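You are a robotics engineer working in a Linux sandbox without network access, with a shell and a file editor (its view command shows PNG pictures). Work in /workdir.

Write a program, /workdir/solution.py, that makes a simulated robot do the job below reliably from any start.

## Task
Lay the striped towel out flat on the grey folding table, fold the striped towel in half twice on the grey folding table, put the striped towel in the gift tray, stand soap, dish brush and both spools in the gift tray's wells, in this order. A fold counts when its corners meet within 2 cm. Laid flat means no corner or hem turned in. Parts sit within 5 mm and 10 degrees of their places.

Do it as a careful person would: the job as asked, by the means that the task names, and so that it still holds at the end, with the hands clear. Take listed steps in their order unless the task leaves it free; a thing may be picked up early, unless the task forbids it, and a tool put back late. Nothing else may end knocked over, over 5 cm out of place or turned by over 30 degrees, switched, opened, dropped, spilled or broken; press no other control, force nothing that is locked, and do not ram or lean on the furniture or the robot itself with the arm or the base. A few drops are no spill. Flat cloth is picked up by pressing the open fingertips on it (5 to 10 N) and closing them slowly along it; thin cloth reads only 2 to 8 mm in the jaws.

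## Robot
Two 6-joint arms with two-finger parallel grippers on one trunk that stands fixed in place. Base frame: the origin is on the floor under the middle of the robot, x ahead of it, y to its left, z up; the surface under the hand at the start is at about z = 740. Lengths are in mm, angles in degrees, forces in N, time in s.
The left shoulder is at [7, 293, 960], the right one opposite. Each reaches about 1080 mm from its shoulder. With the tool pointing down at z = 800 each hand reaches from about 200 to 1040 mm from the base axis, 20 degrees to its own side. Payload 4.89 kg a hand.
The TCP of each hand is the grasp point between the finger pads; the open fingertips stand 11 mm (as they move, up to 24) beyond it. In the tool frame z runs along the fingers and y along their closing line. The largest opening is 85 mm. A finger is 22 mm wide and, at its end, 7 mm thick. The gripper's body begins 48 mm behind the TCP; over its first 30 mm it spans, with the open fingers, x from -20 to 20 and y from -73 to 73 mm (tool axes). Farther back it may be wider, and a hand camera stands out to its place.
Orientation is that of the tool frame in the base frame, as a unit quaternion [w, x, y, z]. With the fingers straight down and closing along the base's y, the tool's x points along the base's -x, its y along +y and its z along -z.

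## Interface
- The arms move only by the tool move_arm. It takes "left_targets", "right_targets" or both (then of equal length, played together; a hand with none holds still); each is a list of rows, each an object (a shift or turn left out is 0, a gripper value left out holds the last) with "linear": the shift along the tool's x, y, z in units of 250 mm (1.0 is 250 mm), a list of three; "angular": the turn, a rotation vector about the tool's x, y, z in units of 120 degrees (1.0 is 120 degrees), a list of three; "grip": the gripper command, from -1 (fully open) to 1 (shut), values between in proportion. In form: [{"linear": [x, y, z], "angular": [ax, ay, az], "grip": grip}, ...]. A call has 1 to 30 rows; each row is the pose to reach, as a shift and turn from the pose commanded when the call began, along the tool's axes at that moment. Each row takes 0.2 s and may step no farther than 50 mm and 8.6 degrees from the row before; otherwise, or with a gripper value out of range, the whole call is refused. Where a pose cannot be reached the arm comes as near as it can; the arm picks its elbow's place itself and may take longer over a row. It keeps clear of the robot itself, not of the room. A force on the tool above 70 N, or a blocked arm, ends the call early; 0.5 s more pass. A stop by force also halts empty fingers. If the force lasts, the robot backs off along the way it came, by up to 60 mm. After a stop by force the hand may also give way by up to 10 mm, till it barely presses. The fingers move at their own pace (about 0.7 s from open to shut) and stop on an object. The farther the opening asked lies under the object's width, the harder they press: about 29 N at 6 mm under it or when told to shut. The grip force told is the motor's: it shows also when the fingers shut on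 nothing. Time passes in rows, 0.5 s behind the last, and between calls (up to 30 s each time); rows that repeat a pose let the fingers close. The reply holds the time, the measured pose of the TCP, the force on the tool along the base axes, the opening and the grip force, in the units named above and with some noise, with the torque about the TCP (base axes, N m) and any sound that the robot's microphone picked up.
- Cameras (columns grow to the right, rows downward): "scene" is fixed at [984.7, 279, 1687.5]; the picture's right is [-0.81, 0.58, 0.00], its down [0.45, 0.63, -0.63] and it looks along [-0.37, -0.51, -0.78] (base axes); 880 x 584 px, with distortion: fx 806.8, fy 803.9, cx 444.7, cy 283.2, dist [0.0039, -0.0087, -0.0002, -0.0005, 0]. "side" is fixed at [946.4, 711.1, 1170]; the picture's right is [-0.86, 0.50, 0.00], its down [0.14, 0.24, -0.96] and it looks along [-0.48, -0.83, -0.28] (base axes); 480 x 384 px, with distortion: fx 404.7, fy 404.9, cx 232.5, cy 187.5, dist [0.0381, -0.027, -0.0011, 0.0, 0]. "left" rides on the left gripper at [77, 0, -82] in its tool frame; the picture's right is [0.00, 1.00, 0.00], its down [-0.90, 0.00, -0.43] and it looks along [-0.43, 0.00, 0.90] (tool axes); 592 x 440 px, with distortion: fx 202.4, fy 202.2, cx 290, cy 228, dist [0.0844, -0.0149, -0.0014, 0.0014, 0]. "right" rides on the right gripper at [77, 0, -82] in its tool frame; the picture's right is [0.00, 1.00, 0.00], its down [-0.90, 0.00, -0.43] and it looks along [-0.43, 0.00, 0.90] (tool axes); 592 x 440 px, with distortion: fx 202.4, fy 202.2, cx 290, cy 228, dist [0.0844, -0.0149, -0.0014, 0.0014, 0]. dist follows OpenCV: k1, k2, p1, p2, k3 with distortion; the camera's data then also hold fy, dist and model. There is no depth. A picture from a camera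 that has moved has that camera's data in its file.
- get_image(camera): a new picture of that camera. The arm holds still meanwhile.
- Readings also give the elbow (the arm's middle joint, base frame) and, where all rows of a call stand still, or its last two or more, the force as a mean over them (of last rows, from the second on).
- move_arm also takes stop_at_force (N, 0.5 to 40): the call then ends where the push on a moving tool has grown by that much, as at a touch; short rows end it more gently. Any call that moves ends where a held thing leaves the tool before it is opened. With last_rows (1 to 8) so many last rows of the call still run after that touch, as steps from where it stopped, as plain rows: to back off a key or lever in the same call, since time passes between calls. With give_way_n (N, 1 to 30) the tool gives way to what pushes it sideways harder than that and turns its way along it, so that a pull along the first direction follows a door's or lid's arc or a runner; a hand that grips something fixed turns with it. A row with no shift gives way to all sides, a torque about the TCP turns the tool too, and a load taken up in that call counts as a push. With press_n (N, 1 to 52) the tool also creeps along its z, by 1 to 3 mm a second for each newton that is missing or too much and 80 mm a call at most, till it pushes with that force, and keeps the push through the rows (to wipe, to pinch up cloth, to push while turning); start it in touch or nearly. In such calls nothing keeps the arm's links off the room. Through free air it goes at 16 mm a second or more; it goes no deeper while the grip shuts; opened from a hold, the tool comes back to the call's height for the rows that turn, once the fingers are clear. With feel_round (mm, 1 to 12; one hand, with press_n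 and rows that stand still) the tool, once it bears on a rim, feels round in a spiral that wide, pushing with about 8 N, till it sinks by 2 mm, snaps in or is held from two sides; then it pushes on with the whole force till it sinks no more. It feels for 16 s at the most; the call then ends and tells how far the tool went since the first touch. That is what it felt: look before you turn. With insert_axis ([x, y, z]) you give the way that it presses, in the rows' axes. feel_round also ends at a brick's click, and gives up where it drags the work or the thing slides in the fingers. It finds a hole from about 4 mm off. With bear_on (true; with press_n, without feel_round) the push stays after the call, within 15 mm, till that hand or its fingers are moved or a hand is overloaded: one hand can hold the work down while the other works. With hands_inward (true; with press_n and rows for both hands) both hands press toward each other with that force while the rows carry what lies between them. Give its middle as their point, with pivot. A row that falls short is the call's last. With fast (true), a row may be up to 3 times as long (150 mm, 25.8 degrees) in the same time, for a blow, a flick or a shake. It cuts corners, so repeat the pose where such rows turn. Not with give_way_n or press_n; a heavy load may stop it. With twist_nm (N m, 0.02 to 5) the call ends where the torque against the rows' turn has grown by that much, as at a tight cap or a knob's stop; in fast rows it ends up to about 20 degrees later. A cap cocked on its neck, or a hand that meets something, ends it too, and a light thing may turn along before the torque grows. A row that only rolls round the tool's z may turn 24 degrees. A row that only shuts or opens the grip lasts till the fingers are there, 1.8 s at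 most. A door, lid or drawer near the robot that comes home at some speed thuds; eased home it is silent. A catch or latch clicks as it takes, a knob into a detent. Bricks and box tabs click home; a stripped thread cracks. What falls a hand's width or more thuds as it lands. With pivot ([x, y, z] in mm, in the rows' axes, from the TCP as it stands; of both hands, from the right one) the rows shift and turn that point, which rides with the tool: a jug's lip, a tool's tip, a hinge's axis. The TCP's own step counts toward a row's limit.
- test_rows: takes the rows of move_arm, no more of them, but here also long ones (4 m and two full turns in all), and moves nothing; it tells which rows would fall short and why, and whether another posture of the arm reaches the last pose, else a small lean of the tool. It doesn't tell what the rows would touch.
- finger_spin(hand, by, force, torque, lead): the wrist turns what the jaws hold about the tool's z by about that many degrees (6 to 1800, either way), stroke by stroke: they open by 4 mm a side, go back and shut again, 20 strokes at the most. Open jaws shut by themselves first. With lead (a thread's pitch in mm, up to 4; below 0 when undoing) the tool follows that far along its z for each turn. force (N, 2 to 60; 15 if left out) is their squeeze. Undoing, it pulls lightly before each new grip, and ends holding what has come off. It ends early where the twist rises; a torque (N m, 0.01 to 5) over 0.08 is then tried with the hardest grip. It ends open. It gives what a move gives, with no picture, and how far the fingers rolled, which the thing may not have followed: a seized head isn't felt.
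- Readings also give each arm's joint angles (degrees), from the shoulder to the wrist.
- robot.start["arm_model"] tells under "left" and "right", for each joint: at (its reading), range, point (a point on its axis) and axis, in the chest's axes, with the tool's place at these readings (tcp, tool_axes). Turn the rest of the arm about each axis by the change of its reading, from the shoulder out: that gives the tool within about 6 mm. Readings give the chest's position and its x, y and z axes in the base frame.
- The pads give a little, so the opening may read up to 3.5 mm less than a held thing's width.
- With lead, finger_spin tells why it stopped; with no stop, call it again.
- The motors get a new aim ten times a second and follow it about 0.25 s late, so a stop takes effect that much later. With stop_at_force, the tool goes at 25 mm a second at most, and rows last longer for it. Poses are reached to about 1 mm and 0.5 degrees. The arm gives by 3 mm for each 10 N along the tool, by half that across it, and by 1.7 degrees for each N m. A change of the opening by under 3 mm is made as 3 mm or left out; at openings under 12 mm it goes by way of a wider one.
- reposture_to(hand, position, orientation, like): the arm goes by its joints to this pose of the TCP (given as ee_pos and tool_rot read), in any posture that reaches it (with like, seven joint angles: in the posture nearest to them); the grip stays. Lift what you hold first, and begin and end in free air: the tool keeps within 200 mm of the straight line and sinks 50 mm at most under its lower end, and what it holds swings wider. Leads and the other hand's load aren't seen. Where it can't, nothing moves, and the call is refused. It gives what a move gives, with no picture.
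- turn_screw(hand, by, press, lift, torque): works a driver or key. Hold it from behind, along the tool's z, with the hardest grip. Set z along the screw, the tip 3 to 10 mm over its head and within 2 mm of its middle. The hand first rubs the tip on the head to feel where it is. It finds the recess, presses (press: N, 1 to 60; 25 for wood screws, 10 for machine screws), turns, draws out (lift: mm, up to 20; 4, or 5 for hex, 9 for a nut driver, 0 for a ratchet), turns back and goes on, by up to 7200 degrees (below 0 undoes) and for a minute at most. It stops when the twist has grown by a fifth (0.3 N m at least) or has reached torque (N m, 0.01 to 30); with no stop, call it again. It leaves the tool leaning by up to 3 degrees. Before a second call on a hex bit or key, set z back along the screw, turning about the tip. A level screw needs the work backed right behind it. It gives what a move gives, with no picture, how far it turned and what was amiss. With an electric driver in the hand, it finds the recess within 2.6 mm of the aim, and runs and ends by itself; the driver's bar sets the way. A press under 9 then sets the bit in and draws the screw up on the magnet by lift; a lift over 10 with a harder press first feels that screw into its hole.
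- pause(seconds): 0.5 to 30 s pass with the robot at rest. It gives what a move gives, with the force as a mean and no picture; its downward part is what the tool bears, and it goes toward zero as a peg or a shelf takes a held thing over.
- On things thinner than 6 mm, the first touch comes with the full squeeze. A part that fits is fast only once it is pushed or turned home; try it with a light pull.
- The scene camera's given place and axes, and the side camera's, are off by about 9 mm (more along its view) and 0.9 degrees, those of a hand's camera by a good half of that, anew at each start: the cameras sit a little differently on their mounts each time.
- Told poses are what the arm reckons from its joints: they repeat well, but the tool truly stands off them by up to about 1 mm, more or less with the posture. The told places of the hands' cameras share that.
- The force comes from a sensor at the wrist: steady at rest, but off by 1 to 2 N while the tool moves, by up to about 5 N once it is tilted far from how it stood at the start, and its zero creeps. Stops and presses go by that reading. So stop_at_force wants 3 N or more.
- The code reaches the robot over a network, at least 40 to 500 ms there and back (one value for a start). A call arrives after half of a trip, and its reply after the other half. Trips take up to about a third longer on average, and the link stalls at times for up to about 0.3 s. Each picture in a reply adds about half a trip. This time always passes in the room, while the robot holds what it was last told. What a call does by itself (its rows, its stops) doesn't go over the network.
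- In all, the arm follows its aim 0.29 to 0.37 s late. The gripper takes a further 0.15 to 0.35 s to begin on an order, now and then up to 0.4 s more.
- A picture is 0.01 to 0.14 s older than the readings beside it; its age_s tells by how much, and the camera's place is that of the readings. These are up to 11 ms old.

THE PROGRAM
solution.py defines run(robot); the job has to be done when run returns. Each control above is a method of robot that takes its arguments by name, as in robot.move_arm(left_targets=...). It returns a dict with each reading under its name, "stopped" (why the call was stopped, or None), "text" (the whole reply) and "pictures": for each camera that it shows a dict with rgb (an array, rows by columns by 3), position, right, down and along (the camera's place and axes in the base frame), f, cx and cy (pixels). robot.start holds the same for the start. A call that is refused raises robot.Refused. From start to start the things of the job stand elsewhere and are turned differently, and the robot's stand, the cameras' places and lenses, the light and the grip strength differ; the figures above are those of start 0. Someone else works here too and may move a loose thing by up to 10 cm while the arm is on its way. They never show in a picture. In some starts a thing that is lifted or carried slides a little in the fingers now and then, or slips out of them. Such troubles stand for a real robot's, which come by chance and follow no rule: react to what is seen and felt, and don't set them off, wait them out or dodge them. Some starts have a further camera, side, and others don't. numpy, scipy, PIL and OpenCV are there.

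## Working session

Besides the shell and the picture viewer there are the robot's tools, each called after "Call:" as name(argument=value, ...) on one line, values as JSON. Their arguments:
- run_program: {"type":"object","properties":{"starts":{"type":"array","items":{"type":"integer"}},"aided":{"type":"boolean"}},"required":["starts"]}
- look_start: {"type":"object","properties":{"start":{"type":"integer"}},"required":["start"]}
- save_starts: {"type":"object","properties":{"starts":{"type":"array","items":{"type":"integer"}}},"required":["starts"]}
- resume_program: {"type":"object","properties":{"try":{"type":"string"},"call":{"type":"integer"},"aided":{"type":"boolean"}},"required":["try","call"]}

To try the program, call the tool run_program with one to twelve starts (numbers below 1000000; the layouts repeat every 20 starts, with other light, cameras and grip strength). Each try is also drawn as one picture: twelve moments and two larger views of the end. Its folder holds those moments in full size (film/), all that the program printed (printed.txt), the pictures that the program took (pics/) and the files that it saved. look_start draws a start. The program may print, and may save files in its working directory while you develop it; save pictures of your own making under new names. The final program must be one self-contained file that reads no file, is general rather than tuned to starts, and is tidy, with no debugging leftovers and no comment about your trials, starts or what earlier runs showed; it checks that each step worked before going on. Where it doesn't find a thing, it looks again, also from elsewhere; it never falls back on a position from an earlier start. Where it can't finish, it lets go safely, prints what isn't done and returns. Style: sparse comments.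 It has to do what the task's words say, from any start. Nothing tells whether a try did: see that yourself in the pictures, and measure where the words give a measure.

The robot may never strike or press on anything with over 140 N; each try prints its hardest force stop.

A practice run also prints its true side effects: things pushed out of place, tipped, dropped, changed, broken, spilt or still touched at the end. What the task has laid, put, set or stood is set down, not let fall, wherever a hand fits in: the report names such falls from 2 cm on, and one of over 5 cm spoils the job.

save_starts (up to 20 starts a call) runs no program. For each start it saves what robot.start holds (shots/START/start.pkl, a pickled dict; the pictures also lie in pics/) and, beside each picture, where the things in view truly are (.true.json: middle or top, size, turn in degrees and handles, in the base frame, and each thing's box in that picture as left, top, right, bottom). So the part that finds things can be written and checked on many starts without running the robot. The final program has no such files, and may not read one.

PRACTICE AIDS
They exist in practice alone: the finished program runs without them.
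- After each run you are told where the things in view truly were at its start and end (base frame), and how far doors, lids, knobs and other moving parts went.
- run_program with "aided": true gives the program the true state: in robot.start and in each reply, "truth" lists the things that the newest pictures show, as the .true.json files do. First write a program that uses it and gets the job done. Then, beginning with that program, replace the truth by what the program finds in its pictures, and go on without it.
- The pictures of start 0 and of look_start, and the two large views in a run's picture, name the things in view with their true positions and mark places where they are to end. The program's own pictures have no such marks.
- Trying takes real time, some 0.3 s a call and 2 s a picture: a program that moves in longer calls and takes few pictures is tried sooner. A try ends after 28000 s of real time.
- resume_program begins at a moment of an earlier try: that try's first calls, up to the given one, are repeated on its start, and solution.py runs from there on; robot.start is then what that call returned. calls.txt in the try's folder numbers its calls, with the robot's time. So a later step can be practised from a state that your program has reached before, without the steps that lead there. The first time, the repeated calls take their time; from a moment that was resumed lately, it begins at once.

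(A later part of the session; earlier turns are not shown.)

```bash
cd /workdir; wc -l src/*.py; cat src/60_job.py
```

```text
   62 src/10_base.py
  242 src/20_rig.py
   93 src/30_camera.py
   78 src/40_tray.py
  242 src/50_towel.py
  147 src/55_parts.py
  591 src/60_job.py
  194 src/70_wells.py
   24 src/80_run.py
 1673 total
class Job:
    def __init__(self, robot):
        self.rig, self.hung = Rig(robot), 0

    def has_time(self, attempt):
        return attempt == 0 or self.rig.state["clock"] < PATIENCE

    def survey_room(self, _attempt):
        """Finds the tray, calibrates both hand cameras on it, and finds the wall and the table's near edge."""
        rig = self.rig
        views = [View(rig.state["pictures"][h], h, rig.mounts) for h in HANDS if h in rig.state.get("pictures", {})]
        sights = [Tray.sight(v) for v in views]
        for hand, x, y in (("right", 520, -300), ("left", 560, 0), ("right", 700, -300), ("left", 560, 300)):
            if max((s[1] for s in sights), default=0) > 0.65:
                break
            rig.travel(**{hand: pose((x, y, 1060), opening=85)})
            views.append(rig.look(hand))
            sights.append(Tray.sight(views[-1]))
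        self.tray, fit = max(sights, key=lambda s: s[1])
        if fit < 0.5:
            raise Trouble("the gift tray was not found")
        for _ in range(3):
            middle = self.tray.world(vec(35, 0, Tray.PLATE))
            plans = [("right", 300, 0, (0, 0)), ("right", 230, 0, (-20, 10)), ("right", 250, 80, (0, 20)), ("right", 230, 140, (-15, 5)),
                     ("left", 300, 0, (0, 25)), ("left", 270, 80, (-10, 35)), ("left", 250, -70, (-15, 20))]
            for hand, distance, yaw, lean in plans:
                views.append(rig.look_at(middle, [(hand, distance + k, yaw, np.add(lean, (-k / 5, k / 3))) for k in (0, 25, 50)]))
            rig.travel(left=pose(at_height(middle[:2] + (60, 370), 1020), opening=85), right=pose(at_height(middle[:2] - (60, 0), 1060), opening=85))
            views = [v for v in views if v] + [rig.look(h) for h in HANDS]
            tray, fit = self.tray.refine(views, rig.mounts)
            if fit > 0.7:
                self.tray = tray
                break
            self.tray, views = Tray.sight(views[-1])[0], []
            rig.mounts.update({h: np.zeros(6) for h in HANDS})
        else:
            raise Trouble("the cameras could not be checked against the tray")
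        x, y = self.tray.place[:2]
        rig.wall = y - 128 - self.step_in(views, (x + 50, y - 140), -Y, 450, 150, 1)
        self.edge = x - 127 - self.step_in(views, (x - 135, y + 150), -X, 250, 250, -1)
        rig.back = self.edge + 690
        self.middle = vec(np.clip(560, self.edge + 200, self.edge + 330), y + 126 + LONG / 2 + 65)
        self.rest = vec(max(590, self.edge + 190), self.middle[1])

    def find_tray(self, views):
        """Follows the tray, which may have been pushed."""
        tray, fit = self.tray.refine(views, reaches=(8, 5, 3, 2.5))
        self.note("tray %s %.2f" % (tray.place - self.tray.place, fit))
        if fit < 0.45:
            tray, fit = max((Tray.sight(v)[0].refine(views) for v in views), key=lambda f: f[1])
        if fit > 0.45:
            self.tray = tray

    def check_tray(self):
        self.find_tray([self.rig.look_at(self.tray.world((35, 0, Tray.PLATE)), [("right", 300, 0, (lean, 0)) for lean in (0, -20, 20)])])

    @staticmethod
    def step_in(views, origin, way, far, wide, sign):
        """How far from the origin, along the way, a straight line crosses at which the table turns brighter (sign 1) or darker."""
        points = at_height(origin, TABLE) + np.arange(0, far, 2)[:, None, None] * way + np.arange(-wide, wide, 4)[:, None] * np.cross(way, Z)
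        rises = []
        for view in views:
            values, seen = view.sample(view.log.mean(2), points)
            rises.append(np.where(seen[6:] & seen[:-6], sign * (values[6:] - values[:-6]), np.nan))
        rises = np.ma.masked_invalid(np.hstack(rises))
        return 2 * np.argmax(np.ma.median(rises, axis=1).filled(0) * (rises.count(1) > 40)) + 6

    def off_table(self, points):
        """Where the towel cannot lie: beyond the table's edge, and round the tray, where the parts stand."""
        beside = points[..., 1] - self.tray.place[1]
        return (points[..., 0] < self.edge - 10) | (beside < -125) | ((beside < 90) & (self.tray.distance(points) > 8))

    def see_towel(self, near=None, hands=HANDS):
        """Looks with the given hands, and again from elsewhere until all of the towel shows."""
        rig, views = self.rig, []
        centre, cloth = self.middle if near is None else near, None
        for shift in ((0, 0), (0, 0), (-130, 0), (130, 0), (0, 200), (0, -200)):
            for k in (1, 0.9, 0.8, 0.6, 0.4):
                x, y = k * (centre + shift) + (1 - k) * vec(500, 0)
                goals = {h: pose((x + 35, y + SIDE[h] * 120 * (len(hands) - 1), 1010), opening=85) for h in hands}
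                if rig.clearance(goals, skip=1) > 10:
                    rig.travel(**goals)
                    views += [rig.look(h) for h in hands]
                    break
            cloth = Cloth(views, self.middle - (0, 35), vec(380, 495), self.off_table)
            if cloth.whole or (len(hands) == 1 and cloth.area > 4000):
                break
            if cloth.area > 1000:
                centre = (cloth.points.min(0) + cloth.points.max(0)) / 2
        if cloth.area < 4000:
            raise Trouble("the striped towel was not found")
        cloth.views = views
        return cloth

    def pinch(self, grasps, force=8, thick=False):
        """Presses the open fingertips on the cloth and shuts them slowly; grasps map hands to (pose, slide while closing)."""
        rig, level = self.rig, TABLE + (16 if thick else 7)
        low = {h: moved(p, (level + tip_reach(p[6]) - p[2]) * Z, p[6]) for h, (p, _) in grasps.items()}
        if thick:
            rig.move(low, pace=30, hold=1, stop_at_force=15)
        else:
            rig.must(low, pace=30)
        for rows in (7 if thick else 3, 4, 4):
            rig.move({h: moved(rig.aim[h]) for h in grasps}, hold=rows, press_n=force)
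            if all(rig.force(h)[2] > 0.6 * force for h in grasps):
                break
        rig.move(*({h: moved(p, at_height(np.multiply(t, slide), (tip_reach(w) - tip_reach(p[6])) / 2), w)
                    for h, (_, slide) in grasps.items() for p in [rig.aim[h]] for w in [(1 - t) * p[6]]}
                   for t in (0.25, 0.5, 0.75, 1, 1)), press_n=force)
        return all(rig.width(h) > 0.8 for h in grasps)

    def unpinch(self, ways, opening):
        """Opens the fingers pressed on the cloth, so that one stays and the other draws the cloth out along its way."""
        rig = self.rig
        rig.move({h: moved(rig.aim[h]) for h in ways}, hold=5, press_n=6)
        rig.move(*({h: moved(rig.aim[h], at_height(w / 2 * way, tip_reach(w) - tip_reach(0)), w) for h, way in ways.items()}
                   for w in np.linspace(16, opening, 4)), press_n=6)

    def stroke(self, places, shifts, force=5):
        """Presses the shut fingertips on the cloth at two places and slides them by the shifts; a hand with none pins the cloth."""
        rig, options = self.rig, []
        for order, turned in product(((0, 1), (1, 0)), product((0, 60, -60), repeat=2)):
            start = {h: pose(at_height(places[i], TABLE + tip_reach(0) + 7), yaw, opening=0) for h, i, yaw in zip(HANDS, order, turned)}
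            end = {h: moved(start[h], at_height(shifts[i], 0)) for h, i in zip(HANDS, order)}
            options.append((min(rig.clearance(start, end, skip=1, enough=0), 25) - sum(map(abs, turned)) / 30, order, start))
            if options[-1][0] > 20:
                break
        room, order, start = max(options, key=lambda o: o[0])
        if room < 0 or min(self.tray.distance(np.add(places, shifts))) < 20:
            return False
        rig.travel(TABLE + 70, **{h: moved(p, 30 * Z, 0) for h, p in start.items()})
        rig.must(start, pace=30)
        sliding = {h: at_height(shifts[i], 0) for h, i in zip(HANDS, order) if length(shifts[i])}
        for h in set(HANDS) - set(sliding):
            rig.move({h: moved(rig.aim[h])}, hold=5, press_n=16, bear_on=True)
        rig.move({h: moved(rig.aim[h]) for h in sliding}, hold=3, press_n=force)
        rig.move({h: moved(rig.aim[h], shift) for h, shift in sliding.items()}, pace=8, hold=1, press_n=force)
        rig.move({h: moved(rig.aim[h], 45 * Z) for h in HANDS}, pace=25)
        return True

    def grasp_poses(self, xy, yaws, opening):
        if max(self.tray.distance(xy) - 8, self.tray.depth_in_bay(xy)) < opening / 2 + 14 or xy[0] < self.edge + 25:
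            return []
        return [pose(at_height(xy, TABLE + 40), yaw, opening=opening) for yaw in sorted(yaws, key=abs) if abs(yaw) < 215]

    def hang_out(self, places, skip=0, opening=44, force=9):
        """Hangs the towel from one of the places (point, closing line) and draws it out, so that its farthest corner trails."""
        rig = self.rig
        for k in range(0, 90, 15):
            x, start = max(520, self.edge + 135) - k, max(self.tray.place[1] + 165, -90) + k
            top = pose((x, start, 1250))
            if rig.clearance({"left": moved(top, 12 * Z), "right": rig.HOME["right"]}, skip=1) > 5:
                break
        options, rests = [], [moved(rig.HOME["right"], by) for by in (0 * Z, vec(-40, -120, 0))]
        for xy, way in places:
            for rest, grasp in product(rests, self.grasp_poses(xy, bearing(way) + vec(-270, -90, 90, 270), opening) if xy is not None else ()):
                if rig.clearance({"left": grasp, "right": rest}, {"left": top}, skip=1, enough=5) > 5:
                    options.append((grasp, rest))
                    break
        if not options:
            raise Trouble("no part of the towel can be reached")
        grasp, rest = options[skip % len(options)]
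        rig.travel(left=moved(grasp, 60 * Z, opening), right=rest)
        if not self.pinch({"left": (grasp, (0, 0))}, force, thick=True):
            return False
        rise = moved(rig.aim["left"], 140 * Z)
        if rig.move({"left": rise}, {"left": top}, pace=40, hold=4) or rig.width("left") < 0.8:
            return False
        path = [{"left": pose((x, start + ahead, z))} for ahead, z in ((15, 1215), (150, 1150), (530, TABLE + 105))]
        return not rig.move(*path, pace=36) and rig.width("left") > 0.8

    def take_trailing_tip(self):
        rig = self.rig
        held = rig.at("left")[:2]
        cloth, beyond = self.see_towel(held - (0, 350), ["right"]), held + (0, 150)
        tip = cloth.points[np.linalg.norm(cloth.points - beyond, axis=1).argmax()]
        corners = [c for c in cloth.corners() if c.score > 0.84 and length(c.xy - beyond) > length(tip - beyond) - 40]
        self.note("trailing", cloth, corners)
        xy, way = cloth.spot(corners[0].xy if corners else tip, 44, unit(held - tip))
        for grasp in self.grasp_poses(xy, [wrap(bearing(way) - 90)], 44) if xy is not None else ():
            if rig.clearance({"right": moved(grasp, 90 * Z, 44)}, {"right": grasp}, enough=15) > 15:
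                rig.must({"right": moved(grasp, 90 * Z, 44)})
                return self.pinch({"right": (grasp, 22 * way)}, thick=True)

    def take_pair(self, cloth, ends, opening):
        """Pinches a hem at both ends; gives the side, along x, on which the towel will hang from the hands."""
        rig, options = self.rig, []
        places = [(c.at(17 + opening / 2, 10), c.along) if c.score else cloth.spot(c.at(25, 8), opening, c.along) for c in ends]
        if any(xy is None for xy, _ in places):
            return 0
        for order in ((0, 1), (1, 0)):
            choices = []
            for h, i in zip(HANDS, order):
                xy, way = places[i]
                yaw = wrap(bearing(way) + 90 * SIDE[h])
                choices.append(self.grasp_poses(xy, [yaw, yaw - 360 * np.sign(yaw)], opening))
            for pair in product(*choices):
                grasps = dict(zip(HANDS, pair))
                span = length(pair[0][:2] - pair[1][:2]) - 45
                lifted = {h: moved(p, 100 * Z) for h, p in grasps.items()}
                room = rig.clearance(grasps, lifted, self.holding(span, self.middle, 1040), skip=1, enough=5)
                if room > 5:
                    options.append((abs(pair[0][3]) + abs(pair[1][3]) - 3 * min(room, 30), order, grasps))
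        if not options:
            return 0
        _, order, grasps = min(options, key=lambda o: o[0])
        rig.travel(**{h: moved(p, 60 * Z, opening) for h, p in grasps.items()})
        if not self.pinch({h: (grasps[h], opening / 2 * places[i][1]) for h, i in zip(HANDS, order)}, thick=not ends[1].score):
            return 0
        yaw = grasps[HANDS[order.index(0)]][3]
        return np.sign(ends[0].inward @ heading(yaw))

    @staticmethod
    def holding(span, xy, z, lean=0):
        return {h: pose((xy[0], xy[1] + SIDE[h] * span / 2, z), 0, (lean, 0)) for h in HANDS}

    def stretch_and_lay(self, side, across=False, over=False):
        """Draws the towel taut between the hands and drags it down so that it trails to the given side; gives the span."""
        rig = self.rig
        span = length(rig.at("left")[:2] - rig.at("right")[:2]) - 5
        x, y = self.middle + (0, 30 * across)
        lift = [{h: moved(rig.aim[h], Z * max(0, TABLE + 125 - rig.aim[h][2])) for h in HANDS}, self.holding(span, (x, y), 1045)]
        if rig.clearance(*lift, skip=1, enough=5) < 5 or rig.move(*lift, pace=36):
            return 0
        if "force" not in str(rig.move(self.holding(480, (x, y), 1045), pace=5, stop_at_force=3.5)) or min(map(rig.width, HANDS)) < 0.8:
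            return 0
        span = rig.at("left")[1] - rig.at("right")[1] - 4
        self.note("span %.0f" % span)
        y = max(y, self.tray.place[1] + 126 + span / 2 + 95)
        end = x - side * (WIDE / 2 - 20)
        for run, lean in ((390, 0), (390, -12), (390, -24), (340, -24), (280, -24)):
            path = [self.holding(span, (max(end + side * run * k, 270), y), z, lean * k)
                    for k, z in ((1, 1015), (0.62, 955), (0.08, TABLE + 72), (0, TABLE + 62))]
            if rig.clearance(*path, enough=0) > 0:
                break
        if rig.move(path[0], pace=30, hold=2) or rig.move(*path[1:], pace=30):
            return 0
        if over:
            rig.move(self.holding(span - 20, (end - side * 25, y), TABLE + 40), pace=12)
            return span
        # The last bit goes back and inward, which sweeps the hanging corners out from under the hem.
        if rig.move(self.holding(span - 50, (end + side * 12, y), TABLE + 29), pace=12):
            return 0
        rig.move({h: moved(rig.aim[h]) for h in HANDS}, hold=4, press_n=6)
        spread = ((0, 8, 12), (0, 16, 24), (0, 24, 36), (0, 30, 46), (8, 37, 46), (15, 44, 46), (22, 50, 46), (27, 53, 46))
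        rig.move(*({h: moved(rig.aim[h], vec(-side * back, SIDE[h] * out, tip_reach(w) - tip_reach(0)), w) for h in HANDS}
< truncated lines 257-368 >
...np.triu(full - np.linalg.norm(ring[:, None] - ring, axis=2)) - 3 * np.isfinite(shortfalls)
            self.note("smooth %s whole %s" % (short[np.triu_indices(4, 1)].round(), whole))
            inner = ring + 12 * np.array([unit(sheet.mean(0) - p) for p in ring])
            if len(whole) < 4:
                gaps = {i: min(cloths[i].points - ring[i], key=length, default=vec(99, 0)) for i in set(range(4)) - set(whole)}
                i, cut = max(gaps.items(), key=lambda g: length(g[1]))
                self.note("flap %d %s" % (i, cut))
                vain[i] += length(cut) > 0.75 * cuts[i] - 1
                if length(cut) > 50 or vain[i] > retries:
                    return None, cuts[i] < np.inf
                cuts[i] = length(cut)
                way = heading(bearing(cut + (inner[i] - ring[i]) / 2) + (0, 25, -25)[vain[i]])
                flap = (2 * length(cut) + 8) * way
                pin = ring[i] + 240 * unit(way + unit(inner[i] - ring[i]))
                done = self.stroke([ring[i] + flap, pin], [-flap - 4 * way, vec(0, 0)], 4 + vain[i].item())
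            elif short.max() > slack:
                pair = np.unravel_index(short.argmax(), short.shape)
                if short.max() > 0.8 * shortfalls[pair]:
                    return None, short.max() > 6
                shortfalls[pair] = short.max()
                apart = (short.max() / 2 + 6) * unit(ring[pair[0]] - ring[pair[1]])
                done = self.stroke(inner[list(pair)], [apart, -apart])
            else:
                pack = Pack(self.see_towel())
                widths = [np.ptp(pack.extent(1, u)) - WIDE for u in np.linspace(pack.low[0] + 25, pack.high[0] - 25, 9)]
                lengths = [np.ptp(pack.extent(0, v, 32)) - LONG for v in np.linspace(pack.low[1] + 45, pack.high[1] - 45, 4)]
                self.note("edges %s %s" % (np.round(widths), np.round(lengths)))
                return ring if min(widths) > -10 and min(lengths) > -16 else None, False
            if not done:
                break
        return None, False

    def see_pack(self, near, level, seek=True):
        """The folded towel from straight above; it is sought if it does not lie near the place."""
        for _ in range(3):
            view = self.rig.look_at(at_height(near, level), [(h, 290, 0, (lean, 0)) for lean in (0, -20) for h in HANDS[::-1]])
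            cloth = view and Cloth([view], near, 220, self.off_table, 1, level)
            pack = Pack(cloth) if cloth and cloth.area > 4000 else None
            if not seek or (pack and length(pack.middle - near) < 25):
                break
            points = (cloth if pack else self.see_towel()).points
            near = (points.min(0) + points.max(0)) / 2
        return pack

    @staticmethod
    def lay_path(hold, end, toward, hang, lean, floor=TABLE, least=0):
        """Poses that lift a towel which hangs by `hang`, drag it down along `toward` and end at `end`."""
        middle, across = np.mean([p[:2] for p in hold.values()], axis=0), vec(-toward[1], toward[0])
        spin = wrap(4 * (bearing(toward) - next(iter(hold.values()))[3])) / 4
        path = [{h: pose(at_height(p, floor + hang + 60), p[3]) for h, p in hold.items()}]
        for back, height, tilt in ((hang + 140, hang + 48, 0), (hang + 70, hang + 20, 0), (hang - 32, hang - 20, 0.3), (30, 52, 0.9), (0, 35, 1)):
            path.append({h: pose(at_height(end - back * toward + (turn(Z, spin)[:2, :2] @ (p[:2] - middle) @ across) * across, floor + height),
                                 p[3] + spin, max(tilt, least) * lean * toward) for h, p in hold.items()})
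        return path

    def plan_fold(self, ring, opening=38):
        """The grasps on the middle line, the path that lays the halves over and where they will lie; None if there is no room."""
        toward, line = -Y[:2], unit(ring[2:].mean(0) - ring[:2].mean(0))
        places = [ring[:2].mean(0) + 15 * line, ring[2:].mean(0) - 15 * line]
        if min(self.tray.distance(places)) < opening / 2 + 15:
            return None
        for turns, tilt, need, x, shift, hands in product(sorted(product((0, -180, 180), repeat=2), key=length), (0, 0.25, 0.5), (20, 3),
                                                          (620, 570), (0, 40), permutations(HANDS)):
            hold = {h: pose(at_height(p, TABLE + 40), wrap(2 * bearing(line)) / 2 + t, opening=opening) for h, p, t in zip(hands, places, turns)}
            centre = vec(max(x, self.middle[0]), self.middle[1] + shift)
            path = self.lay_path(hold, centre + (LONG / 4 - 7) * toward, toward, (LONG - opening) / 2 + 5, 40, least=tilt)
            path.append({h: moved(p, -45 * axes_of(p)[:, 2]) for h, p in path[-1].items()})
            if self.rig.clearance(hold, *path, skip=1, enough=need) > need:
                return hold, path, centre

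    def fold_long(self, hold, path, centre):
        """Pinches the middle line, lifts the towel so that its halves hang together, and lays it over; gives how it lies."""
        rig = self.rig
        rig.travel(**{h: moved(p, 50 * Z, p[6]) for h, p in hold.items()})
        if self.pinch({h: (p, (0, 0)) for h, p in hold.items()}):
            if not rig.move(*path[:2], pace=25, hold=8) and min(map(rig.width, HANDS)) > 0.8 and not rig.move(*path[2:-1], pace=22):
                rig.grip(left=24, right=24)
                rig.move(path[-1], pace=15)
        self.put_down()
        pack = self.see_pack(centre, TABLE + 5)
        if not pack or np.abs(pack.size - (LONG / 2, WIDE)).max() > 25:
            raise Trouble("the first fold is uneven")
        return pack

    def top_corner(self, guess, level, reach=30):
        view = self.rig.look_at(at_height(guess.at(10, 10), level), [(h, 165, 0, (lean, 0)) for lean in (0, -20, 20) for h in HANDS])
        if not view:
            raise Trouble("a corner of the towel is out of sight")
        corner = Cloth([view], guess.at(20, 40), 100, self.off_table, 1, level).top_corner(guess, reach)
        self.note("top", mark=corner)
        return corner

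    def take_corners(self, corners, grasps):
        """Pinches both layers at each of the corners, more widely where one stayed behind; gives how much cloth each hand has gathered."""
        rig, gathered = self.rig, {}
        rig.travel(TABLE + 90, **{h: moved(p, 35 * Z, p[6]) for h, p in grasps.items()})
        for force, draw in ((6, 11.5), (8, 6), (10, 6)):
            self.pinch({h: (p, (p[6] / 2 - draw) * corners[h].inward) for h, p in grasps.items()}, force, thick=True)
            self.note("pinched %s" % [round(rig.width(h), 1) for h in corners])
            gathered.update({h: p[6] for h, p in grasps.items()})
            thin = {h: -corners[h].inward for h in grasps if rig.width(h) < (3.6 if h == "left" else 2.8)}
            if not thin:
                return gathered
            opening = max(gathered.values())
            self.unpinch(thin, opening)
            grasps = {h: moved(rig.aim[h], at_height(-way, 20), opening + 2) for h, way in thin.items()}
            rig.move({h: moved(rig.aim[h], 20 * Z) for h in thin}, grasps, hold=2)

    def turn_over(self, loose, goals):
        """Turns the loose corners over onto their goals; gives how far the pinch has drawn the towel."""
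        rig, seen = self.rig, goals["left"]
        grasps = {h: pose(at_height(c.at(12, 22.5), TABLE + 40), bearing(c.along), opening=40) for h, c in loose.items()}
        gathered = {h: p[6] for h, p in grasps.items()}

        def arc(shift, lean):
            ends = {h: pose(at_height(c.at(12, gathered[h] - 3) + shift, TABLE + 40), bearing(c.along)) for h, c in goals.items()}
            return [{h: tipped(at_height(p, TABLE + z), p[3], -tilt * lean * goals[h].inward)
                     for h in HANDS for p in [grasps[h] + k * (ends[h] - grasps[h])]}
                    for k, z, tilt in ((0.14, 45, 0), (0.3, 72, 0.1), (0.45, 85, 0.3), (0.75, 66, 0.75), (1, 26, 1))]

        lean = next((k for k in (50, 42, 34, 25) if rig.clearance(grasps, *arc(0, k), skip=1, enough=3) > 3), None)
        gathered = lean and self.take_corners(loose, grasps)
        if not gathered:
            raise Trouble("the folded towel could not be taken by its corners")
        if rig.move(*arc(0, lean)[:3], pace=18):
            rig.move(arc(0, lean)[2], pace=18)
        now = Cloth([rig.look("left")], seen.at(20, 40), 100, step=1, level=TABLE + 9).top_corner(seen, 22)
        self.note("flight %s lean %d" % ([round(rig.width(h), 1) for h in loose], lean), mark=now)
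        shift = now.xy - seen.xy if now.score > 0.55 else 8 * seen.inward
        if rig.move(*arc(shift, lean)[3:], pace=15, hold=1):
            rig.move(arc(shift, lean)[-1], pace=15, hold=1)
        rig.grip(left=24, right=24)
        back = {h: moved(rig.aim[h], -30 * axes_of(rig.aim[h])[:, 2]) for h in HANDS}
        rig.move(back, pace=10)
        rig.move({h: pose(at_height(p[:2] + 25 * goals[h].inward, TABLE + 125), p[3]) for h, p in back.items()})
        return shift

    def fold_across(self, pack, slack):
        """Checks the first fold and turns the far half onto the near one; gives the packet if it has landed true."""
        goals, loose = ({h: self.top_corner(pack.corner(int(h == "left"), far), TABLE + 7, 20) for h in HANDS} for far in (0, 1))
        near, far = goals["left"], loose["left"]
        excess = [2 * length(c["left"].xy - c["right"].xy) + 4 - LONG for c in (goals, loose)]
        under = [vec(e if c.overhang[0] < 3 else -c.overhang[0], d.overhang[1] - c.overhang[1]) for e, c, d in zip(excess, (near, far), (far, near))]
        self.note("fold1 size %s excess %s under %s" % (pack.size, np.round(excess), np.round(under).tolist()))
        # What is off along the hems stays hidden inside the packet, so it is judged here, and more strictly.
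        apart = max(max(length(u), abs(u[0] - 0.5) + 7) for u in under)
        if min(near.score, far.score) < 0.7 or apart > slack + 1 or abs(length(near.xy - far.xy) - WIDE) > 12:
            raise Trouble("the corners do not meet after the first fold")
        shift = self.turn_over(loose, goals)
        pack = self.see_pack(near.at(98, 66) + shift, TABLE + 13)
        self.note("turned landing %s" % (pack and pack.size.round().tolist()))
        if not self.is_packet(pack) or pack.size[1] > 132:
            raise Trouble("a layer stayed behind in the second fold")
        return pack

    @staticmethod
    def is_packet(pack):
        return pack is not None and abs(pack.size[0] - 198) < 16 and abs(pack.size[1] - 116) < 25 and pack.slant() < 0.1

    def carry_packet(self, pack, to_bay=False, grip=63):
        """Takes the packet by its last crease, one finger on it and one beside it, so that its hems hang straight, and lays it down."""
        place, toward, floor = (self.tray.bay(), self.tray.turn[:2, 0], Tray.FLOOR) if to_bay else (self.rest, X[:2], TABLE)
        rig, opening, inward = self.rig, grip + 10, -pack.across
        spots = {h: pack.at(pack.low[0] + pack.size[0] / 2 + 76 * SIDE[h], pack.low[1] + 133 - grip + opening / 2) for h in HANDS}
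        hold = {h: pose(at_height(p, TABLE + 40), bearing(-inward) - 90 * SIDE[h], opening=opening) for h, p in spots.items()}
        held = {h: moved(p, at_height(opening / 2 * inward, 0)) for h, p in hold.items()}
        lift, *_, end = self.lay_path(held, place + (69 - grip) * toward, toward, 139 - grip, 0, floor)
        for back, lean in product((136, 116), (0, 12, 24, -12)):
            # The hems trail over the tray's rim, which keeps them from being tucked under.
            path = [{h: moved(p, 30 * Z) for h, p in lift.items()}]
            path += [{h: pose(p[:3] + at_height(-b * toward, rise), p[3], k * lean * toward) for h, p in end.items()}
                     for b, rise, k in ((back, 126, 1), (back, 66, 1), (86, 44, 0.8), (36, 14, 0.3), (0, 0, 0))]
            if rig.clearance(hold, *path, skip=1, enough=0) > 0 and rig.clearance({"left": moved(path[1]["left"], 15 * X)}, skip=1) > -np.inf:
                break
        else:
            raise Trouble("the towel cannot be carried from where it lies")
        self.note("stow drag %d lean %d" % (back, lean))
        rig.travel(**{h: moved(p, 50 * Z, opening) for h, p in hold.items()})
        if self.pinch({h: (p, opening / 2 * inward) for h, p in hold.items()}, thick=True):
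            self.note("stow pinched")
            if not (rig.move(path[0], pace=25, hold=3) or rig.move(*path[1:3], pace=30, hold=3) or rig.move(*path[3:], pace=22)):
                self.unpinch({h: toward for h in HANDS}, grip - 4)
                rig.move({h: moved(rig.aim[h], 90 * Z) for h in HANDS})
        self.put_down()

    def put_down(self):
        """Lowers whatever cloth the hands still hold, opens them and lifts them clear."""
        rig = self.rig
        holding = [h for h in HANDS if rig.aim[h][6] < 12 and rig.width(h) > 0.8 and rig.aim[h][2] > TABLE + 70]
        if holding:
            rig.move({h: moved(rig.aim[h], (TABLE + 70 - rig.aim[h][2]) * Z) for h in holding}, pace=35)
        rig.grip(**{h: max(50, rig.aim[h][6]) for h in HANDS})
        low = {h: p for h, p in rig.aim.items() if p[2] < TABLE + 125}
        if low:
            rig.move({h: pose(at_height(p, TABLE + 130), p[3]) for h, p in low.items()})

    def neat(self, pack, level, slack):
        """Whether the packet's corners lie together."""
        if not self.is_packet(pack):
            self.note("judge none %s" % (pack and pack.size))
            return False
        corner = self.top_corner(pack.corner(1, 0).shifted(10 * pack.across), level, 18)
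        self.note("judge %.2f size %s overhang %s" % (corner.score, pack.size, corner.overhang))
        return corner.score > 0.85 - (slack - SLACK) / 30 and length(corner.overhang) < slack + 0.5

    def in_bay(self, pack):
        corners = pack.at(*np.array(list(product(*zip(pack.low, (pack.high[0], pack.low[1] + 128))))).T)
        self.note("bay depth %.0f" % self.tray.depth_in_bay(corners).min())
        return self.tray.depth_in_bay(corners).min() > -4

    def place_towel(self, attempt):
        """One go at the towel, from however it lies to the bay."""
        slack = SLACK + self.rig.state["clock"] / 3000
        if attempt:
            self.check_tray()
            self.unfold()
        pack = self.fold_across(self.fold_long(*self.flatten()), slack)
        for _ in range(2):
            self.carry_packet(pack)
            pack = self.see_pack(self.rest, TABLE + 10)
            if self.neat(pack, TABLE + 12, slack):
                self.check_tray()
                self.carry_packet(pack, to_bay=True)
                pack = self.see_pack(self.tray.bay(), TABLE + 15, seek=False)
                if self.neat(pack, TABLE + 16, slack) and self.in_bay(pack):
                    return
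            if not self.is_packet(pack):
                break
        raise Trouble("the towel's corners do not meet")

    def note(self, *a, **k):
        pass
```

```bash
cd /workdir; ls runs/085_start137; grep -n -i -E "stop|force" runs/085_start137/calls.txt | grep -v stop_at_force | cut -c1-260 | head; tail -50 runs/085_start137/calls.txt | cut -c1-200; cat src/20_rig.py
```

```text
calls.txt
film
film.png
pics
printed.txt
solution.py
1401 2265.6 s get_image
1402 2269.2 s move_arm
1403 2270.2 s move_arm
1404 2271.8 s move_arm
1405 2273.0 s move_arm
1406 2274.1 s move_arm
1407 2275.8 s move_arm
1408 2275.9 s get_image
1409 2276.0 s get_image
1410 2278.0 s move_arm
1411 2278.1 s get_image
1412 2278.2 s get_image
1413 2281.7 s move_arm
1414 2281.8 s get_image
1415 2281.9 s get_image
1416 2285.1 s move_arm
1417 2286.3 s move_arm
1418 2288.8 s move_arm
1419 2290.5 s move_arm
1420 2293.2 s move_arm
1421 2294.8 s move_arm
1422 2296.9 s move_arm
1423 2298.4 s move_arm
1424 2299.5 s move_arm
1425 2301.0 s move_arm
1426 2301.1 s get_image
1427 2301.2 s get_image
1428 2304.9 s move_arm
1429 2308.3 s move_arm
1430 2310.6 s move_arm
1431 2318.1 s move_arm
1432 2322.8 s move_arm
1433 2327.6 s move_arm
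1434 2331.4 s move_arm
1435 2331.5 s get_image
1436 2333.9 s move_arm
1437 2339.3 s move_arm
1438 2341.7 s move_arm
1439 2343.3 s move_arm
1440 2346.2 s move_arm
1441 2349.0 s move_arm
1442 2352.1 s move_arm
1443 2356.2 s move_arm
1444 2357.7 s move_arm
1445 2359.4 s move_arm
1446 2362.4 s move_arm
1447 2364.6 s move_arm
1448 2365.9 s move_arm
1449 2366.8 s move_arm
1450 2369.2 s move_arm
def pose(p, yaw=0.0, lean=(0, 0), opening=np.nan):
    """TCP, yaw, the way and angle by which the wrist leans off the vertical, and the opening (nan keeps it)."""
    return vec(*p, yaw, lean[0], lean[1], opening)


def moved(base, by=(0, 0, 0), opening=np.nan):
    return vec(*(base[:3] + by), *base[3:6], opening)


def axes_of(p):
    return turn((-p[5], p[4], 0), np.hypot(p[4], p[5])) @ down(p[3])


def pose_of(p, R, near, opening=np.nan):
    """The pose with the tool axes R whose yaw is closest to `near`."""
    lean = -unit(R[:2, 2]) * np.degrees(np.arccos(np.clip(-R[2, 2], -1, 1)))
    yaw = bearing((turn((lean[1], -lean[0], 0), length(lean)) @ R)[:, 1]) - 90
    return pose(p, near + wrap(yaw - near), lean, opening)


def tip_reach(opening):
    """How far the fingertips stand beyond the TCP."""
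    return np.sqrt(57 ** 2 - (opening / 2 - 5) ** 2) - 32.3


def tipped(tip, yaw, lean):
    """The pose that puts the shut fingertips at a point."""
    p = pose(tip, yaw, lean)
    return moved(p, -tip_reach(0) * axes_of(p)[:, 2])


class Arm:
    JOINTS = [0, 1, 3, 4, 5, 6]

    def __init__(self, start, hand):
        model, chest, axes = start["arm_model"][hand], np.array(start["chest position"]), np.array(start["chest axes"])
        self.zero = np.array(model["at"])[self.JOINTS]
        self.range = np.array(model["range"])[self.JOINTS]
        self.point = chest + np.array(model["point"])[self.JOINTS] @ axes
        self.axis = np.array([unit(a) for a in np.array(model["axis"])[self.JOINTS] @ axes])
        self.tcp = chest + np.array(model["tcp"]) @ axes
        self.tool = (np.array(model["tool_axes"]) @ axes).T

    def forward(self, q):
        R, t, points, axes = np.eye(3), np.zeros(3), [], []
        for p, a, angle in zip(self.point, self.axis, q - self.zero):
            points.append(R @ p + t)
            axes.append(R @ a)
            S = turn(a, angle)
            R, t = R @ S, R @ (p - S @ p) + t
        return R @ self.tcp + t, R @ self.tool, np.array(points), np.array(axes)

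    def solve(self, target, q):
        R = axes_of(target)
        for _ in range(25):
            tcp, tool, points, axes = self.forward(q)
            error = np.r_[target[:3] - tcp, 200 * Rotation.from_matrix(R @ tool.T).as_rotvec()]
            if length(error) < 1:
                inside = np.all((q > self.range[:, 0] + 3) & (q < self.range[:, 1] - 3))
                return q if inside and q[2] > 17 and abs(np.sin(np.radians(q[4]))) > 0.25 else None
            J = np.r_[np.cross(axes, tcp - points).T, 200 * axes.T]
            step = np.degrees(np.linalg.solve(J.T @ J + 20 * np.eye(6), J.T @ error))
            q = q + step * min(1, 23 / np.abs(step).max())

    def spheres(self, q, opening):
        """Spheres (x, y, z, radius) round the arm and hand; the last eight are the fingertips."""
        tcp, tool, (_, shoulder, elbow, wrist1, wrist2, _), _ = self.forward(q)
        out, head, tip = unit(wrist1 - wrist2), tcp - 242 * tool[:, 2], tip_reach(opening)
        links = [(shoulder, elbow - 131 * out, 62), (elbow - 131 * out, elbow + 15 * out, 62), (elbow, wrist1, 48),
                 (wrist1 + 15 * out, wrist2, 46), (wrist2 - 20 * unit(head - wrist2), head, 46)]
        hand = [((0, 0, -265), (0, 0, -100), 44), ((40, 0, -105), (80, 0, -90), 27), ((-45, 0, -105), (-45, 0, -65), 27)]
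        hand += [((0, s * 35, -70), (0, s * (opening / 2 + 14), -35), 19) for s in (-1, 1)]
        hand += [((0, s * (opening / 2 + 4), tip - 32), (0, s * (opening / 2 + 1), tip - 10), 11) for s in (-1, 1)]
        links += [(tcp + tool @ a, tcp + tool @ b, r) for a, b, r in hand]
        return np.vstack([np.c_[np.linspace(a, b, n), np.full(n, r)] for a, b, r in links
                          for n in [2 + int(length(b - a) / r / 0.7)]])


def gap(a, b):
    return (np.linalg.norm(a[:, None, :3] - b[None, :, :3], axis=2) - a[:, None, 3] - b[None, :, 3]).min()


def interpolate(start, legs, pace, angle):
    """Rows of poses along straight legs; each leg maps hands to poses."""
    rows, now = [], dict(start)
    for leg in legs:
        goal = {h: np.where(np.isnan(leg[h]), now[h], leg[h]) if h in leg else now[h] for h in HANDS}
        steps = max(max(length(d[:3]) / pace, length(d[3:6]) / angle) for d in (goal[h] - now[h] for h in HANDS))
        n = max(1, int(np.ceil(steps - 1e-3)))
        rows += [{h: np.r_[now[h][:6] + i / n * (goal[h] - now[h])[:6], goal[h][6]] for h in HANDS} for i in range(1, n + 1)]
        now = goal
    return rows


class Rig:
    """Moves the hands by absolute poses, plans clear ways and takes pictures."""

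    HOME = {"left": pose((400, 420, 1020)), "right": pose((400, -330, 1020))}

    def __init__(self, robot):
        self.robot, self.state = robot, robot.start
        self.arms = {h: Arm(robot.start, h) for h in HANDS}
        self.mounts = {h: np.zeros(6) for h in HANDS}
        self.aim, self.sunk = {}, {h: 0.0 for h in HANDS}
        for h in HANDS:
            self.aim[h] = pose((0, 0, 0), opening=self.width(h) if self.width(h) > 12 else 0)
            self.sync(h)
        self.back = np.inf
        self.wall = min((s[:, 1] - s[:, 3]).min() for s in [self.arms["right"].spheres(self.joints("right"), 85)]) - 20

    def at(self, hand):
        return np.array(self.state[hand + "_ee_pos"], float)

    def axes(self, hand):
        return Rotation.from_quat(np.roll(self.state[hand + "_tool_rot"], -1)).as_matrix()

    def width(self, hand):
        return self.state[hand + "_gripper_width"]

    def force(self, hand):
        return np.array(self.state[hand + "_force"], float)

    def joints(self, hand):
        return np.array(self.state[hand + "_joint angles"], float)[Arm.JOINTS]

    def commanded(self, hand):
        return self.at(hand) + self.sunk[hand] * self.axes(hand)[:, 2]

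    def sync(self, hand):
        self.aim[hand] = pose_of(self.commanded(hand), self.axes(hand), self.aim[hand][3], self.aim[hand][6])

    def move(self, *legs, pace=45.0, hold=0, **options):
        """Runs the legs; returns why the robot stopped early, if it did."""
        hands = [h for h in HANDS if any(h in leg for leg in legs)]
        rows = interpolate(self.aim, legs, pace, 7.5)
        rows += rows[-1:] * hold
        for chunk in np.array_split(rows, -(-len(rows) // 30)):
            targets = {}
            for h in hands:
                p, R = self.commanded(h), self.axes(h)
                targets[h + "_targets"] = [
                    {"linear": (R.T @ (row[h][:3] - p) / 250).tolist(),
                     "angular": (np.degrees(Rotation.from_matrix(R.T @ axes_of(row[h])).as_rotvec()) / 120).tolist(),
                     "grip": float(np.clip(1 - row[h][6] / 42.5, -1, 1))} for row in chunk]
            self.state = self.robot.move_arm(**targets, **options)
            stopped = self.state["stopped"]
            for h in hands:
                slack = 18 if self.sunk[h] else 8
                self.aim[h], self.sunk[h] = chunk[-1][h], 0.3 * options.get("press_n", 0)
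                off = length(self.at(h) - self.aim[h][:3]) > slack or np.trace(self.axes(h).T @ axes_of(self.aim[h])) < 2.995
                if off or stopped or "press_n" in options:
                    self.sync(h)
                if off and not stopped and "press_n" not in options:
                    stopped = "fell short"
            if stopped:
                return stopped

    def must(self, *legs, **options):
        stopped = self.move(*legs, **options)
        if stopped:
            raise Trouble(f"a move ended early ({stopped})")

    def grip(self, **openings):
        self.move({h: moved(self.aim[h], opening=w) for h, w in openings.items()})

    def clearance(self, *legs, things=None, enough=-np.inf, skip=0):
        """The least room along the legs, leaving out the first `skip` of them; -inf if out of reach."""
        q, now, least = {h: self.joints(h) for h in HANDS}, self.aim, np.inf
        bodies = {h: self.arms[h].spheres(q[h], now[h][6]) for h in HANDS}
        for k, leg in enumerate(legs):
            rows = interpolate(now, [leg], *((250, 50) if k < skip else (50, 16)))
            for row in rows:
                for h in leg:
                    q[h] = self.arms[h].solve(row[h], q[h])
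                    if q[h] is None:
                        return -np.inf
                    if k >= skip or row is rows[-1]:
                        bodies[h] = self.arms[h].spheres(q[h], row[h][6])
                if k >= skip or (row is rows[-1] and k == skip - 1):
                    both = np.vstack([bodies[h] for h in leg])
                    least = min(least, gap(*bodies.values()), (both[:, 1] - both[:, 3]).min() - self.wall,
                                self.back - (both[:, 0] + both[:, 3]).max(),
                                *((bodies[h][:-8, 2] - bodies[h][:-8, 3]).min() - TABLE + 8 for h in leg),
                                np.inf if things is None else gap(both, things) + 8)
                    if least < enough:
                        return least
            now = rows[-1]
        return least

    def travel(self, floor=TABLE + 130, again=True, **goals):
        """Takes hands to poses by a way that is clear, over the height `floor`; the other hand makes room if need be."""
        def raised(p, back=0):
            return moved(p, vec(-back, 0, max(0, floor - p[2])))

        ends = {h: np.r_[raised(p)[:6], p[6]] for h, p in goals.items()}
        low = [h for h in HANDS if self.aim[h][2] < floor - 5]
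        rises = [{h: raised(self.aim[h], back) for h in low} for back in (0, 50)]
        rises.append({**self.HOME, **rises[0]})
        singles = [{h: p} for h, p in ends.items()]
        away = {h: self.HOME[h] for h in HANDS if h not in goals}
        routes = [[ends], singles, singles[::-1], [{**away, **ends}], [away, ends], [self.HOME, ends],
                  *([{h: self.HOME[h]}, self.HOME, *order] for h in HANDS for order in (singles, singles[::-1]))]
        sink = {h: p for h, p in goals.items() if p[2] < floor}
        for rise, need, route in product(rises, (25, 8, 0), routes):
            legs = [leg for leg in (rise, *route, sink) if leg]
            if self.clearance(*legs, enough=need, skip=bool(rise)) >= need:
                if not again:
                    return self.must(*legs)
                return self.move(*legs) and self.travel(floor, False, **goals)
        raise Trouble("no clear way for the hands")

    def retreat(self):
        """Lifts both hands and takes them home, by the joints if no straight way is clear."""
        try:
            self.travel(**self.HOME)
        except Trouble:
            for h in sorted(HANDS, key=lambda h: -self.at(h)[2]):
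                self.move({h: moved(self.aim[h], Z * max(0, TABLE + 160 - self.aim[h][2]))})
                with suppress(self.robot.Refused):
                    self.state = self.robot.reposture_to(hand=h, position=self.HOME[h][:3].tolist(), orientation=[0.0, 0.0, 1.0, 0.0],
                                                         like=list(self.robot.start[h + "_joint angles"]))
                    self.aim[h][3], self.sunk[h] = 0, 0.0
                    self.sync(h)

    @staticmethod
    def view_pose(target, distance, yaw=0.0, lean=(0, 0)):
        """A pose from which the target shows in the part of the picture that the fingers leave free."""
        R = axes_of(pose(target, yaw, lean))
        return pose(target - R @ (distance * unit((-0.15, 0, 1)) + vec(77, 0, -82)), yaw, lean, 85)

    def look(self, hand):
        return View(self.robot.get_image(camera=hand)["pictures"][hand], hand, self.mounts, self.width(hand))

    def look_at(self, target, options):
        """A view of the target by the first of the options (hand, distance, yaw, lean) that has room."""
        for hand, *how in options:
            goal, other = self.view_pose(target, *how), HANDS[hand == "left"]
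            if self.clearance({hand: goal, other: self.HOME[other]}, skip=1) > 15:
                self.travel(**{hand: goal})
                return self.look(hand)
```

```bash
cd /workdir; cat /tmp/seq.py /tmp/j2.py; sed -n 120,242p src/50_towel.py; ls runs/085_start138/pics/*.png | tail -26 | xargs -n1 basename | tr '\n' ' '; echo;  ls runs/085_start100/pics/*.png | tail -26 | xargs -n1 basename | tr '\n' ' '
```

```text
import json,glob,os,sys,numpy as np,pickle
out={}
for d in sorted(glob.glob('/workdir/runs/084_start*')):
    T={int(l.split()[0]):float(l.split()[1]) for l in open(d+'/calls.txt') if l[0].isdigit()}
    P=[]
    for f in sorted(glob.glob(d+'/pics/*.json'),key=lambda f:int(os.path.basename(f).split('_')[0])):
        n=int(os.path.basename(f).split('_')[0])
        if n==0: continue
        c=json.load(open(f)); P.append((n,f[:-5]+'.png',np.array(c['position']),np.array(c['along']),T.get(n)))
    out[d[-3:]]=P
pickle.dump(out,open('/tmp/seq.pkl','wb'))
for n,f,p,a,t in out['103']: print(n,t,f.split('_')[-1][0],p.round(),a.round(2))
exec(open('/workdir/dev/lib.py').read())
S=pickle.load(open('/tmp/seq.pkl','rb')); M={h:np.zeros(6) for h in HANDS}
for s,P in S.items():
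    T=truth(int(s)); tr=[t for t in T if t['name']=='gift tray' and 'centre' in t][0]
    job=Job.__new__(Job); job.tray=Tray(*tr['centre'][:2],0); job.edge=200
    for k,(n,f,p,a,t) in enumerate(P):
        if k and n>30 and 1033<p[2]<1044 and abs(a[1])<0.1 and k+1<len(P):
            bay=p[1]<-200
            if not (911<P[k+1][2][2]<921 or (bay and n-P[k-1][0]>8)): continue
            c=Cloth([loadview(f,M)],p[:2]+(42,0),220,job.off_table,1,TABLE+10+5*bay)
            if c.area<4000: continue
            pk=Pack(c); o=''
            if 911<P[k+1][2][2]<921:
                v=loadview(P[k+1][1],M)
                for g,r in ((pk.corner(1,0),25),(pk.corner(1,0).shifted(10*pk.across),18)):
                    co=Cloth([v],g.at(20,40),100,job.off_table,1,TABLE+12+4*bay).top_corner(g,r); o+=' | %.2f %s'%(co.score,co.overhang.round())
            print(s,n,'bay' if bay else 'tab',pk.size.round(),Job.is_packet(pk),'%.2f'%pk.slant(),o,flush=True)
                beyond = self.value(self.mask, corner.at(u, v)[(u < -7) | (v < -7)]).mean()
                corner.score = unit(seen - seen.mean()) @ unit(wanted - wanted.mean()) - abs(x[3]) / 300 - 0.08 * beyond
                corner.whole = corner.score > 0.88 and self.value(self.blue, corner.at(*np.mgrid[2:9, 2:7])).mean() > 0.7
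                corner.inward = unit(corner.inward)
                found.append(corner)
        found.sort(key=lambda c: -c.score)
        return [c for i, c in enumerate(found) if all(length(c.xy - d.xy) > 25 for d in found[:i])]

    def top_corner(self, guess, reach=30):
        """The corner of the uppermost layer near a guess, told by its stripes alone, as lower layers may stand out."""
        def likeness(corner, u, v):
            weight = np.exp(-v / 70) * self.value(self.seen, corner.at(u, v))
            pair = [self.value(self.blue, corner.at(u, v)), np.clip(0.5 + u / 3, 0, 1) * stripes(v, corner.hem)]
            a, b = (unit((weight * (p - (weight * p).sum() / (weight.sum() + 1))).ravel()) for p in pair)
            return a @ b

        xy, shifts = self.grid.xy(np.argwhere(self.lines)), np.arange(-reach, reach + 0.1, 0.5)
        angle = line_up(xy[np.linalg.norm(xy - guess.at(45, 58), axis=1) < 55], bearing(guess.along) + np.arange(-14, 15, 2))
        best = Corner(guess.xy, heading(angle), heading(angle + 90) * np.sign(heading(angle + 90) @ guess.inward))
        inner, end = np.mgrid[18:45:4, 11:112], np.mgrid[-12:26, 11:56:1.5]
        for _ in range(2):
            best = max((Corner(best.at(0, k), best.along, best.inward, hem) for k in shifts for hem in (0, 1) if guess.hem in (hem, None)),
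                       key=lambda c: likeness(c, *inner))
            best = max((best.shifted(k * best.along) for k in shifts), key=lambda c: likeness(c, *end))
            shifts = shifts[np.abs(shifts) < 6]
        best = max((best.shifted(k * best.inward) for k in shifts / 2), key=lambda c: likeness(c, *np.mgrid[4:26, 11:56:0.5]))
        best.score = likeness(best, *end)
        uv = (xy - best.xy) @ np.c_[best.along, best.inward]
        uv = uv[np.all(np.abs(uv - (19, 0)) < (51, 48), axis=1)]
        best.overhang = -np.percentile(uv, 1, axis=0) if len(uv) else vec(99, 99)
        return best

    def hem_end(self, corner):
        """Follows the hem from a corner; gives the place where it ends and how long it was."""
        p, angle, trail = corner.at(12, 4.5), bearing(corner.along), []
        side = np.sign(corner.along[0] * corner.inward[1] - corner.along[1] * corner.inward[0])
        ahead, turns = np.arange(4, 17, 3)[:, None], np.arange(-24, 25, 4)
        while len(trail) < (LONG - 12) / 6:
            fits = []
            for t in turns:
                line, across = p + ahead * heading(angle + t), heading(angle + t + 90)
                middle = np.mean([self.value(self.blue, line + k * across) for k in (-2, 0, 2)])
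                fits.append((middle - 0.25 * self.value(self.blue, line + 10 * side * across).mean() - abs(t) / 250, t, middle))
            _, t, middle = max(fits)
            if middle < 0.35:
                break
            p, angle = p + 6 * heading(angle + t), angle + 0.6 * t
            trail.append(p)
        if len(trail) < 10:
            return None, 0
        along = unit(trail[-10] - trail[-2])
        inward = side * vec(along[1], -along[0])
        return Corner(trail[-1] - 4.5 * inward - 6 * along, along, inward, corner.hem), 18 + 6 * len(trail)

    def tips(self):
        """The points of the outline that stick out, the sharpest first."""
        mask = np.float32(self.mask)
        around = disc(45 / self.grid.step).astype(np.float32)
        crowd = cv2.filter2D(mask, -1, around / around.sum(), borderType=cv2.BORDER_CONSTANT)
        edge = np.argwhere(self.mask & (cv2.erode(np.uint8(self.mask), disc(1)) == 0))
        xy, blue = self.grid.xy(edge), cv2.dilate(self.lines, disc(5 / self.grid.step))
        far = np.linalg.norm(xy - self.points.mean(0), axis=1)
        tips = []
        for i in np.argsort(crowd[tuple(edge.T)] - 0.25 * far / far.max() - 0.05 * blue[tuple(edge.T)]):
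            if len(tips) < 6 and all(length(xy[i] - t) > 70 for t in tips):
                tips.append(xy[i])
        return tips

    def spot(self, tip, opening, way=None):
        """The place and closing line nearest the tip at which both fingertips come down on cloth."""
        near = self.points[np.linalg.norm(self.points - tip, axis=1) < 75][::3]
        best = (np.inf, None, None)
        for angle in range(0, 180, 15) if len(near) else ():
            d, across = heading(angle), heading(angle + 90)
            pads = [np.mean([self.value(self.mask, near + s * (opening / 2 + 8) * d + k * across) for k in (-9, -4, 0, 4, 9)], axis=0)
                    for s in (-1, 1)]
            cost = np.linalg.norm(near - tip, axis=1) + 60 * (1 - np.minimum(*pads)) + 1000 * (np.minimum(*pads) < 0.55)
            cost += 0 if way is None else 30 * (1 - abs(d @ way))
            if cost.min() < min(best[0], 1000):
                best = cost.min(), near[cost.argmin()], d if way is None or d @ way > 0 else -d
        return best[1:]

    def sheet(self):
        """Where the four corners belong, a hem's pair first, if the towel lies nearly open with its stripes along y."""
        if self.area < 0.86 * LONG * WIDE:
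            return None
        pack = Pack(self)
        u = (pack.low[0] + pack.high[0]) / 2
        near, far = np.median([pack.extent(1, u + k) for k in (-120, -60, 0, 60, 120)], axis=0)
        if abs(pack.high[0] - pack.low[0] - LONG) < 40 and abs(far - near - WIDE) < 25 and abs(pack.along[0]) < 0.35:
            return pack.at(u + LONG / 2 * vec(-1, 1, 1, -1), (near + far) / 2 + WIDE / 2 * vec(1, 1, -1, -1))


class Pack:
    """The folded towel, measured along its stripes (u, which grows with y) and across them (v, which grows with x)."""

    def __init__(self, cloth):
        self.cloth, xy = cloth, cloth.grid.xy(np.argwhere(cloth.lines))
        angle = line_up(xy, range(0, 180, 2))
        self.along, self.across = heading(angle), heading(angle - 90)
        self.uv = np.c_[xy @ self.along, xy @ self.across]
        self.low, self.high = np.percentile(self.uv, (0.3, 99.7), axis=0)
        self.size, self.middle = self.high - self.low, self.at(*(self.low + self.high) / 2)

    def at(self, u, v):
        return np.multiply.outer(u, self.along) + np.multiply.outer(v, self.across)

    def extent(self, axis, at, half=12):
        """The outermost blue along an axis, in the strip at a place on the other axis."""
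        strip = self.uv[np.abs(self.uv[:, 1 - axis] - at) < half, axis]
        return np.percentile(strip, (0.5, 99.5)) if len(strip) else vec(0, 0)

    def slant(self):
        """How much the stripes of the inner half run askew, as they do on a layer that has fallen back."""
        u, v = np.meshgrid(np.arange(self.low[0] + 15, self.high[0] - 15, 2), np.arange(self.low[1] + 60, self.high[1], 2))
        across, along = np.gradient(ndimage.gaussian_filter(self.cloth.value(self.cloth.blue, self.at(u, v)), 1))
        return (along ** 2).sum() / ((across ** 2).sum() + 1e-6)

    def corner(self, left, far):
        ends = self.low, self.high
        return Corner(self.at(ends[left][0], ends[far][1]), -self.along if left else self.along, -self.across if far else self.across)


361_right.png 363_right.png 366_right.png 372_right.png 378_right.png 380_right.png 382_right.png 385_right.png 387_right.png 389_right.png 391_right.png 393_right.png 395_right.png 397_right.png 399_right.png 405_right.png 412_right.png 414_right.png 416_right.png 418_right.png 420_right.png 426_right.png 433_right.png 435_right.png 437_right.png 439_right.png 
373_right.png 375_right.png 377_right.png 384_right.png 391_right.png 393_right.png 395_right.png 397_right.png 399_right.png 405_right.png 412_right.png 414_right.png 416_right.png 418_right.png 420_right.png 426_right.png 433_right.png 435_right.png 437_right.png 439_right.png 441_right.png 447_right.png 453_right.png 456_right.png 458_right.png 460_right.png 
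```

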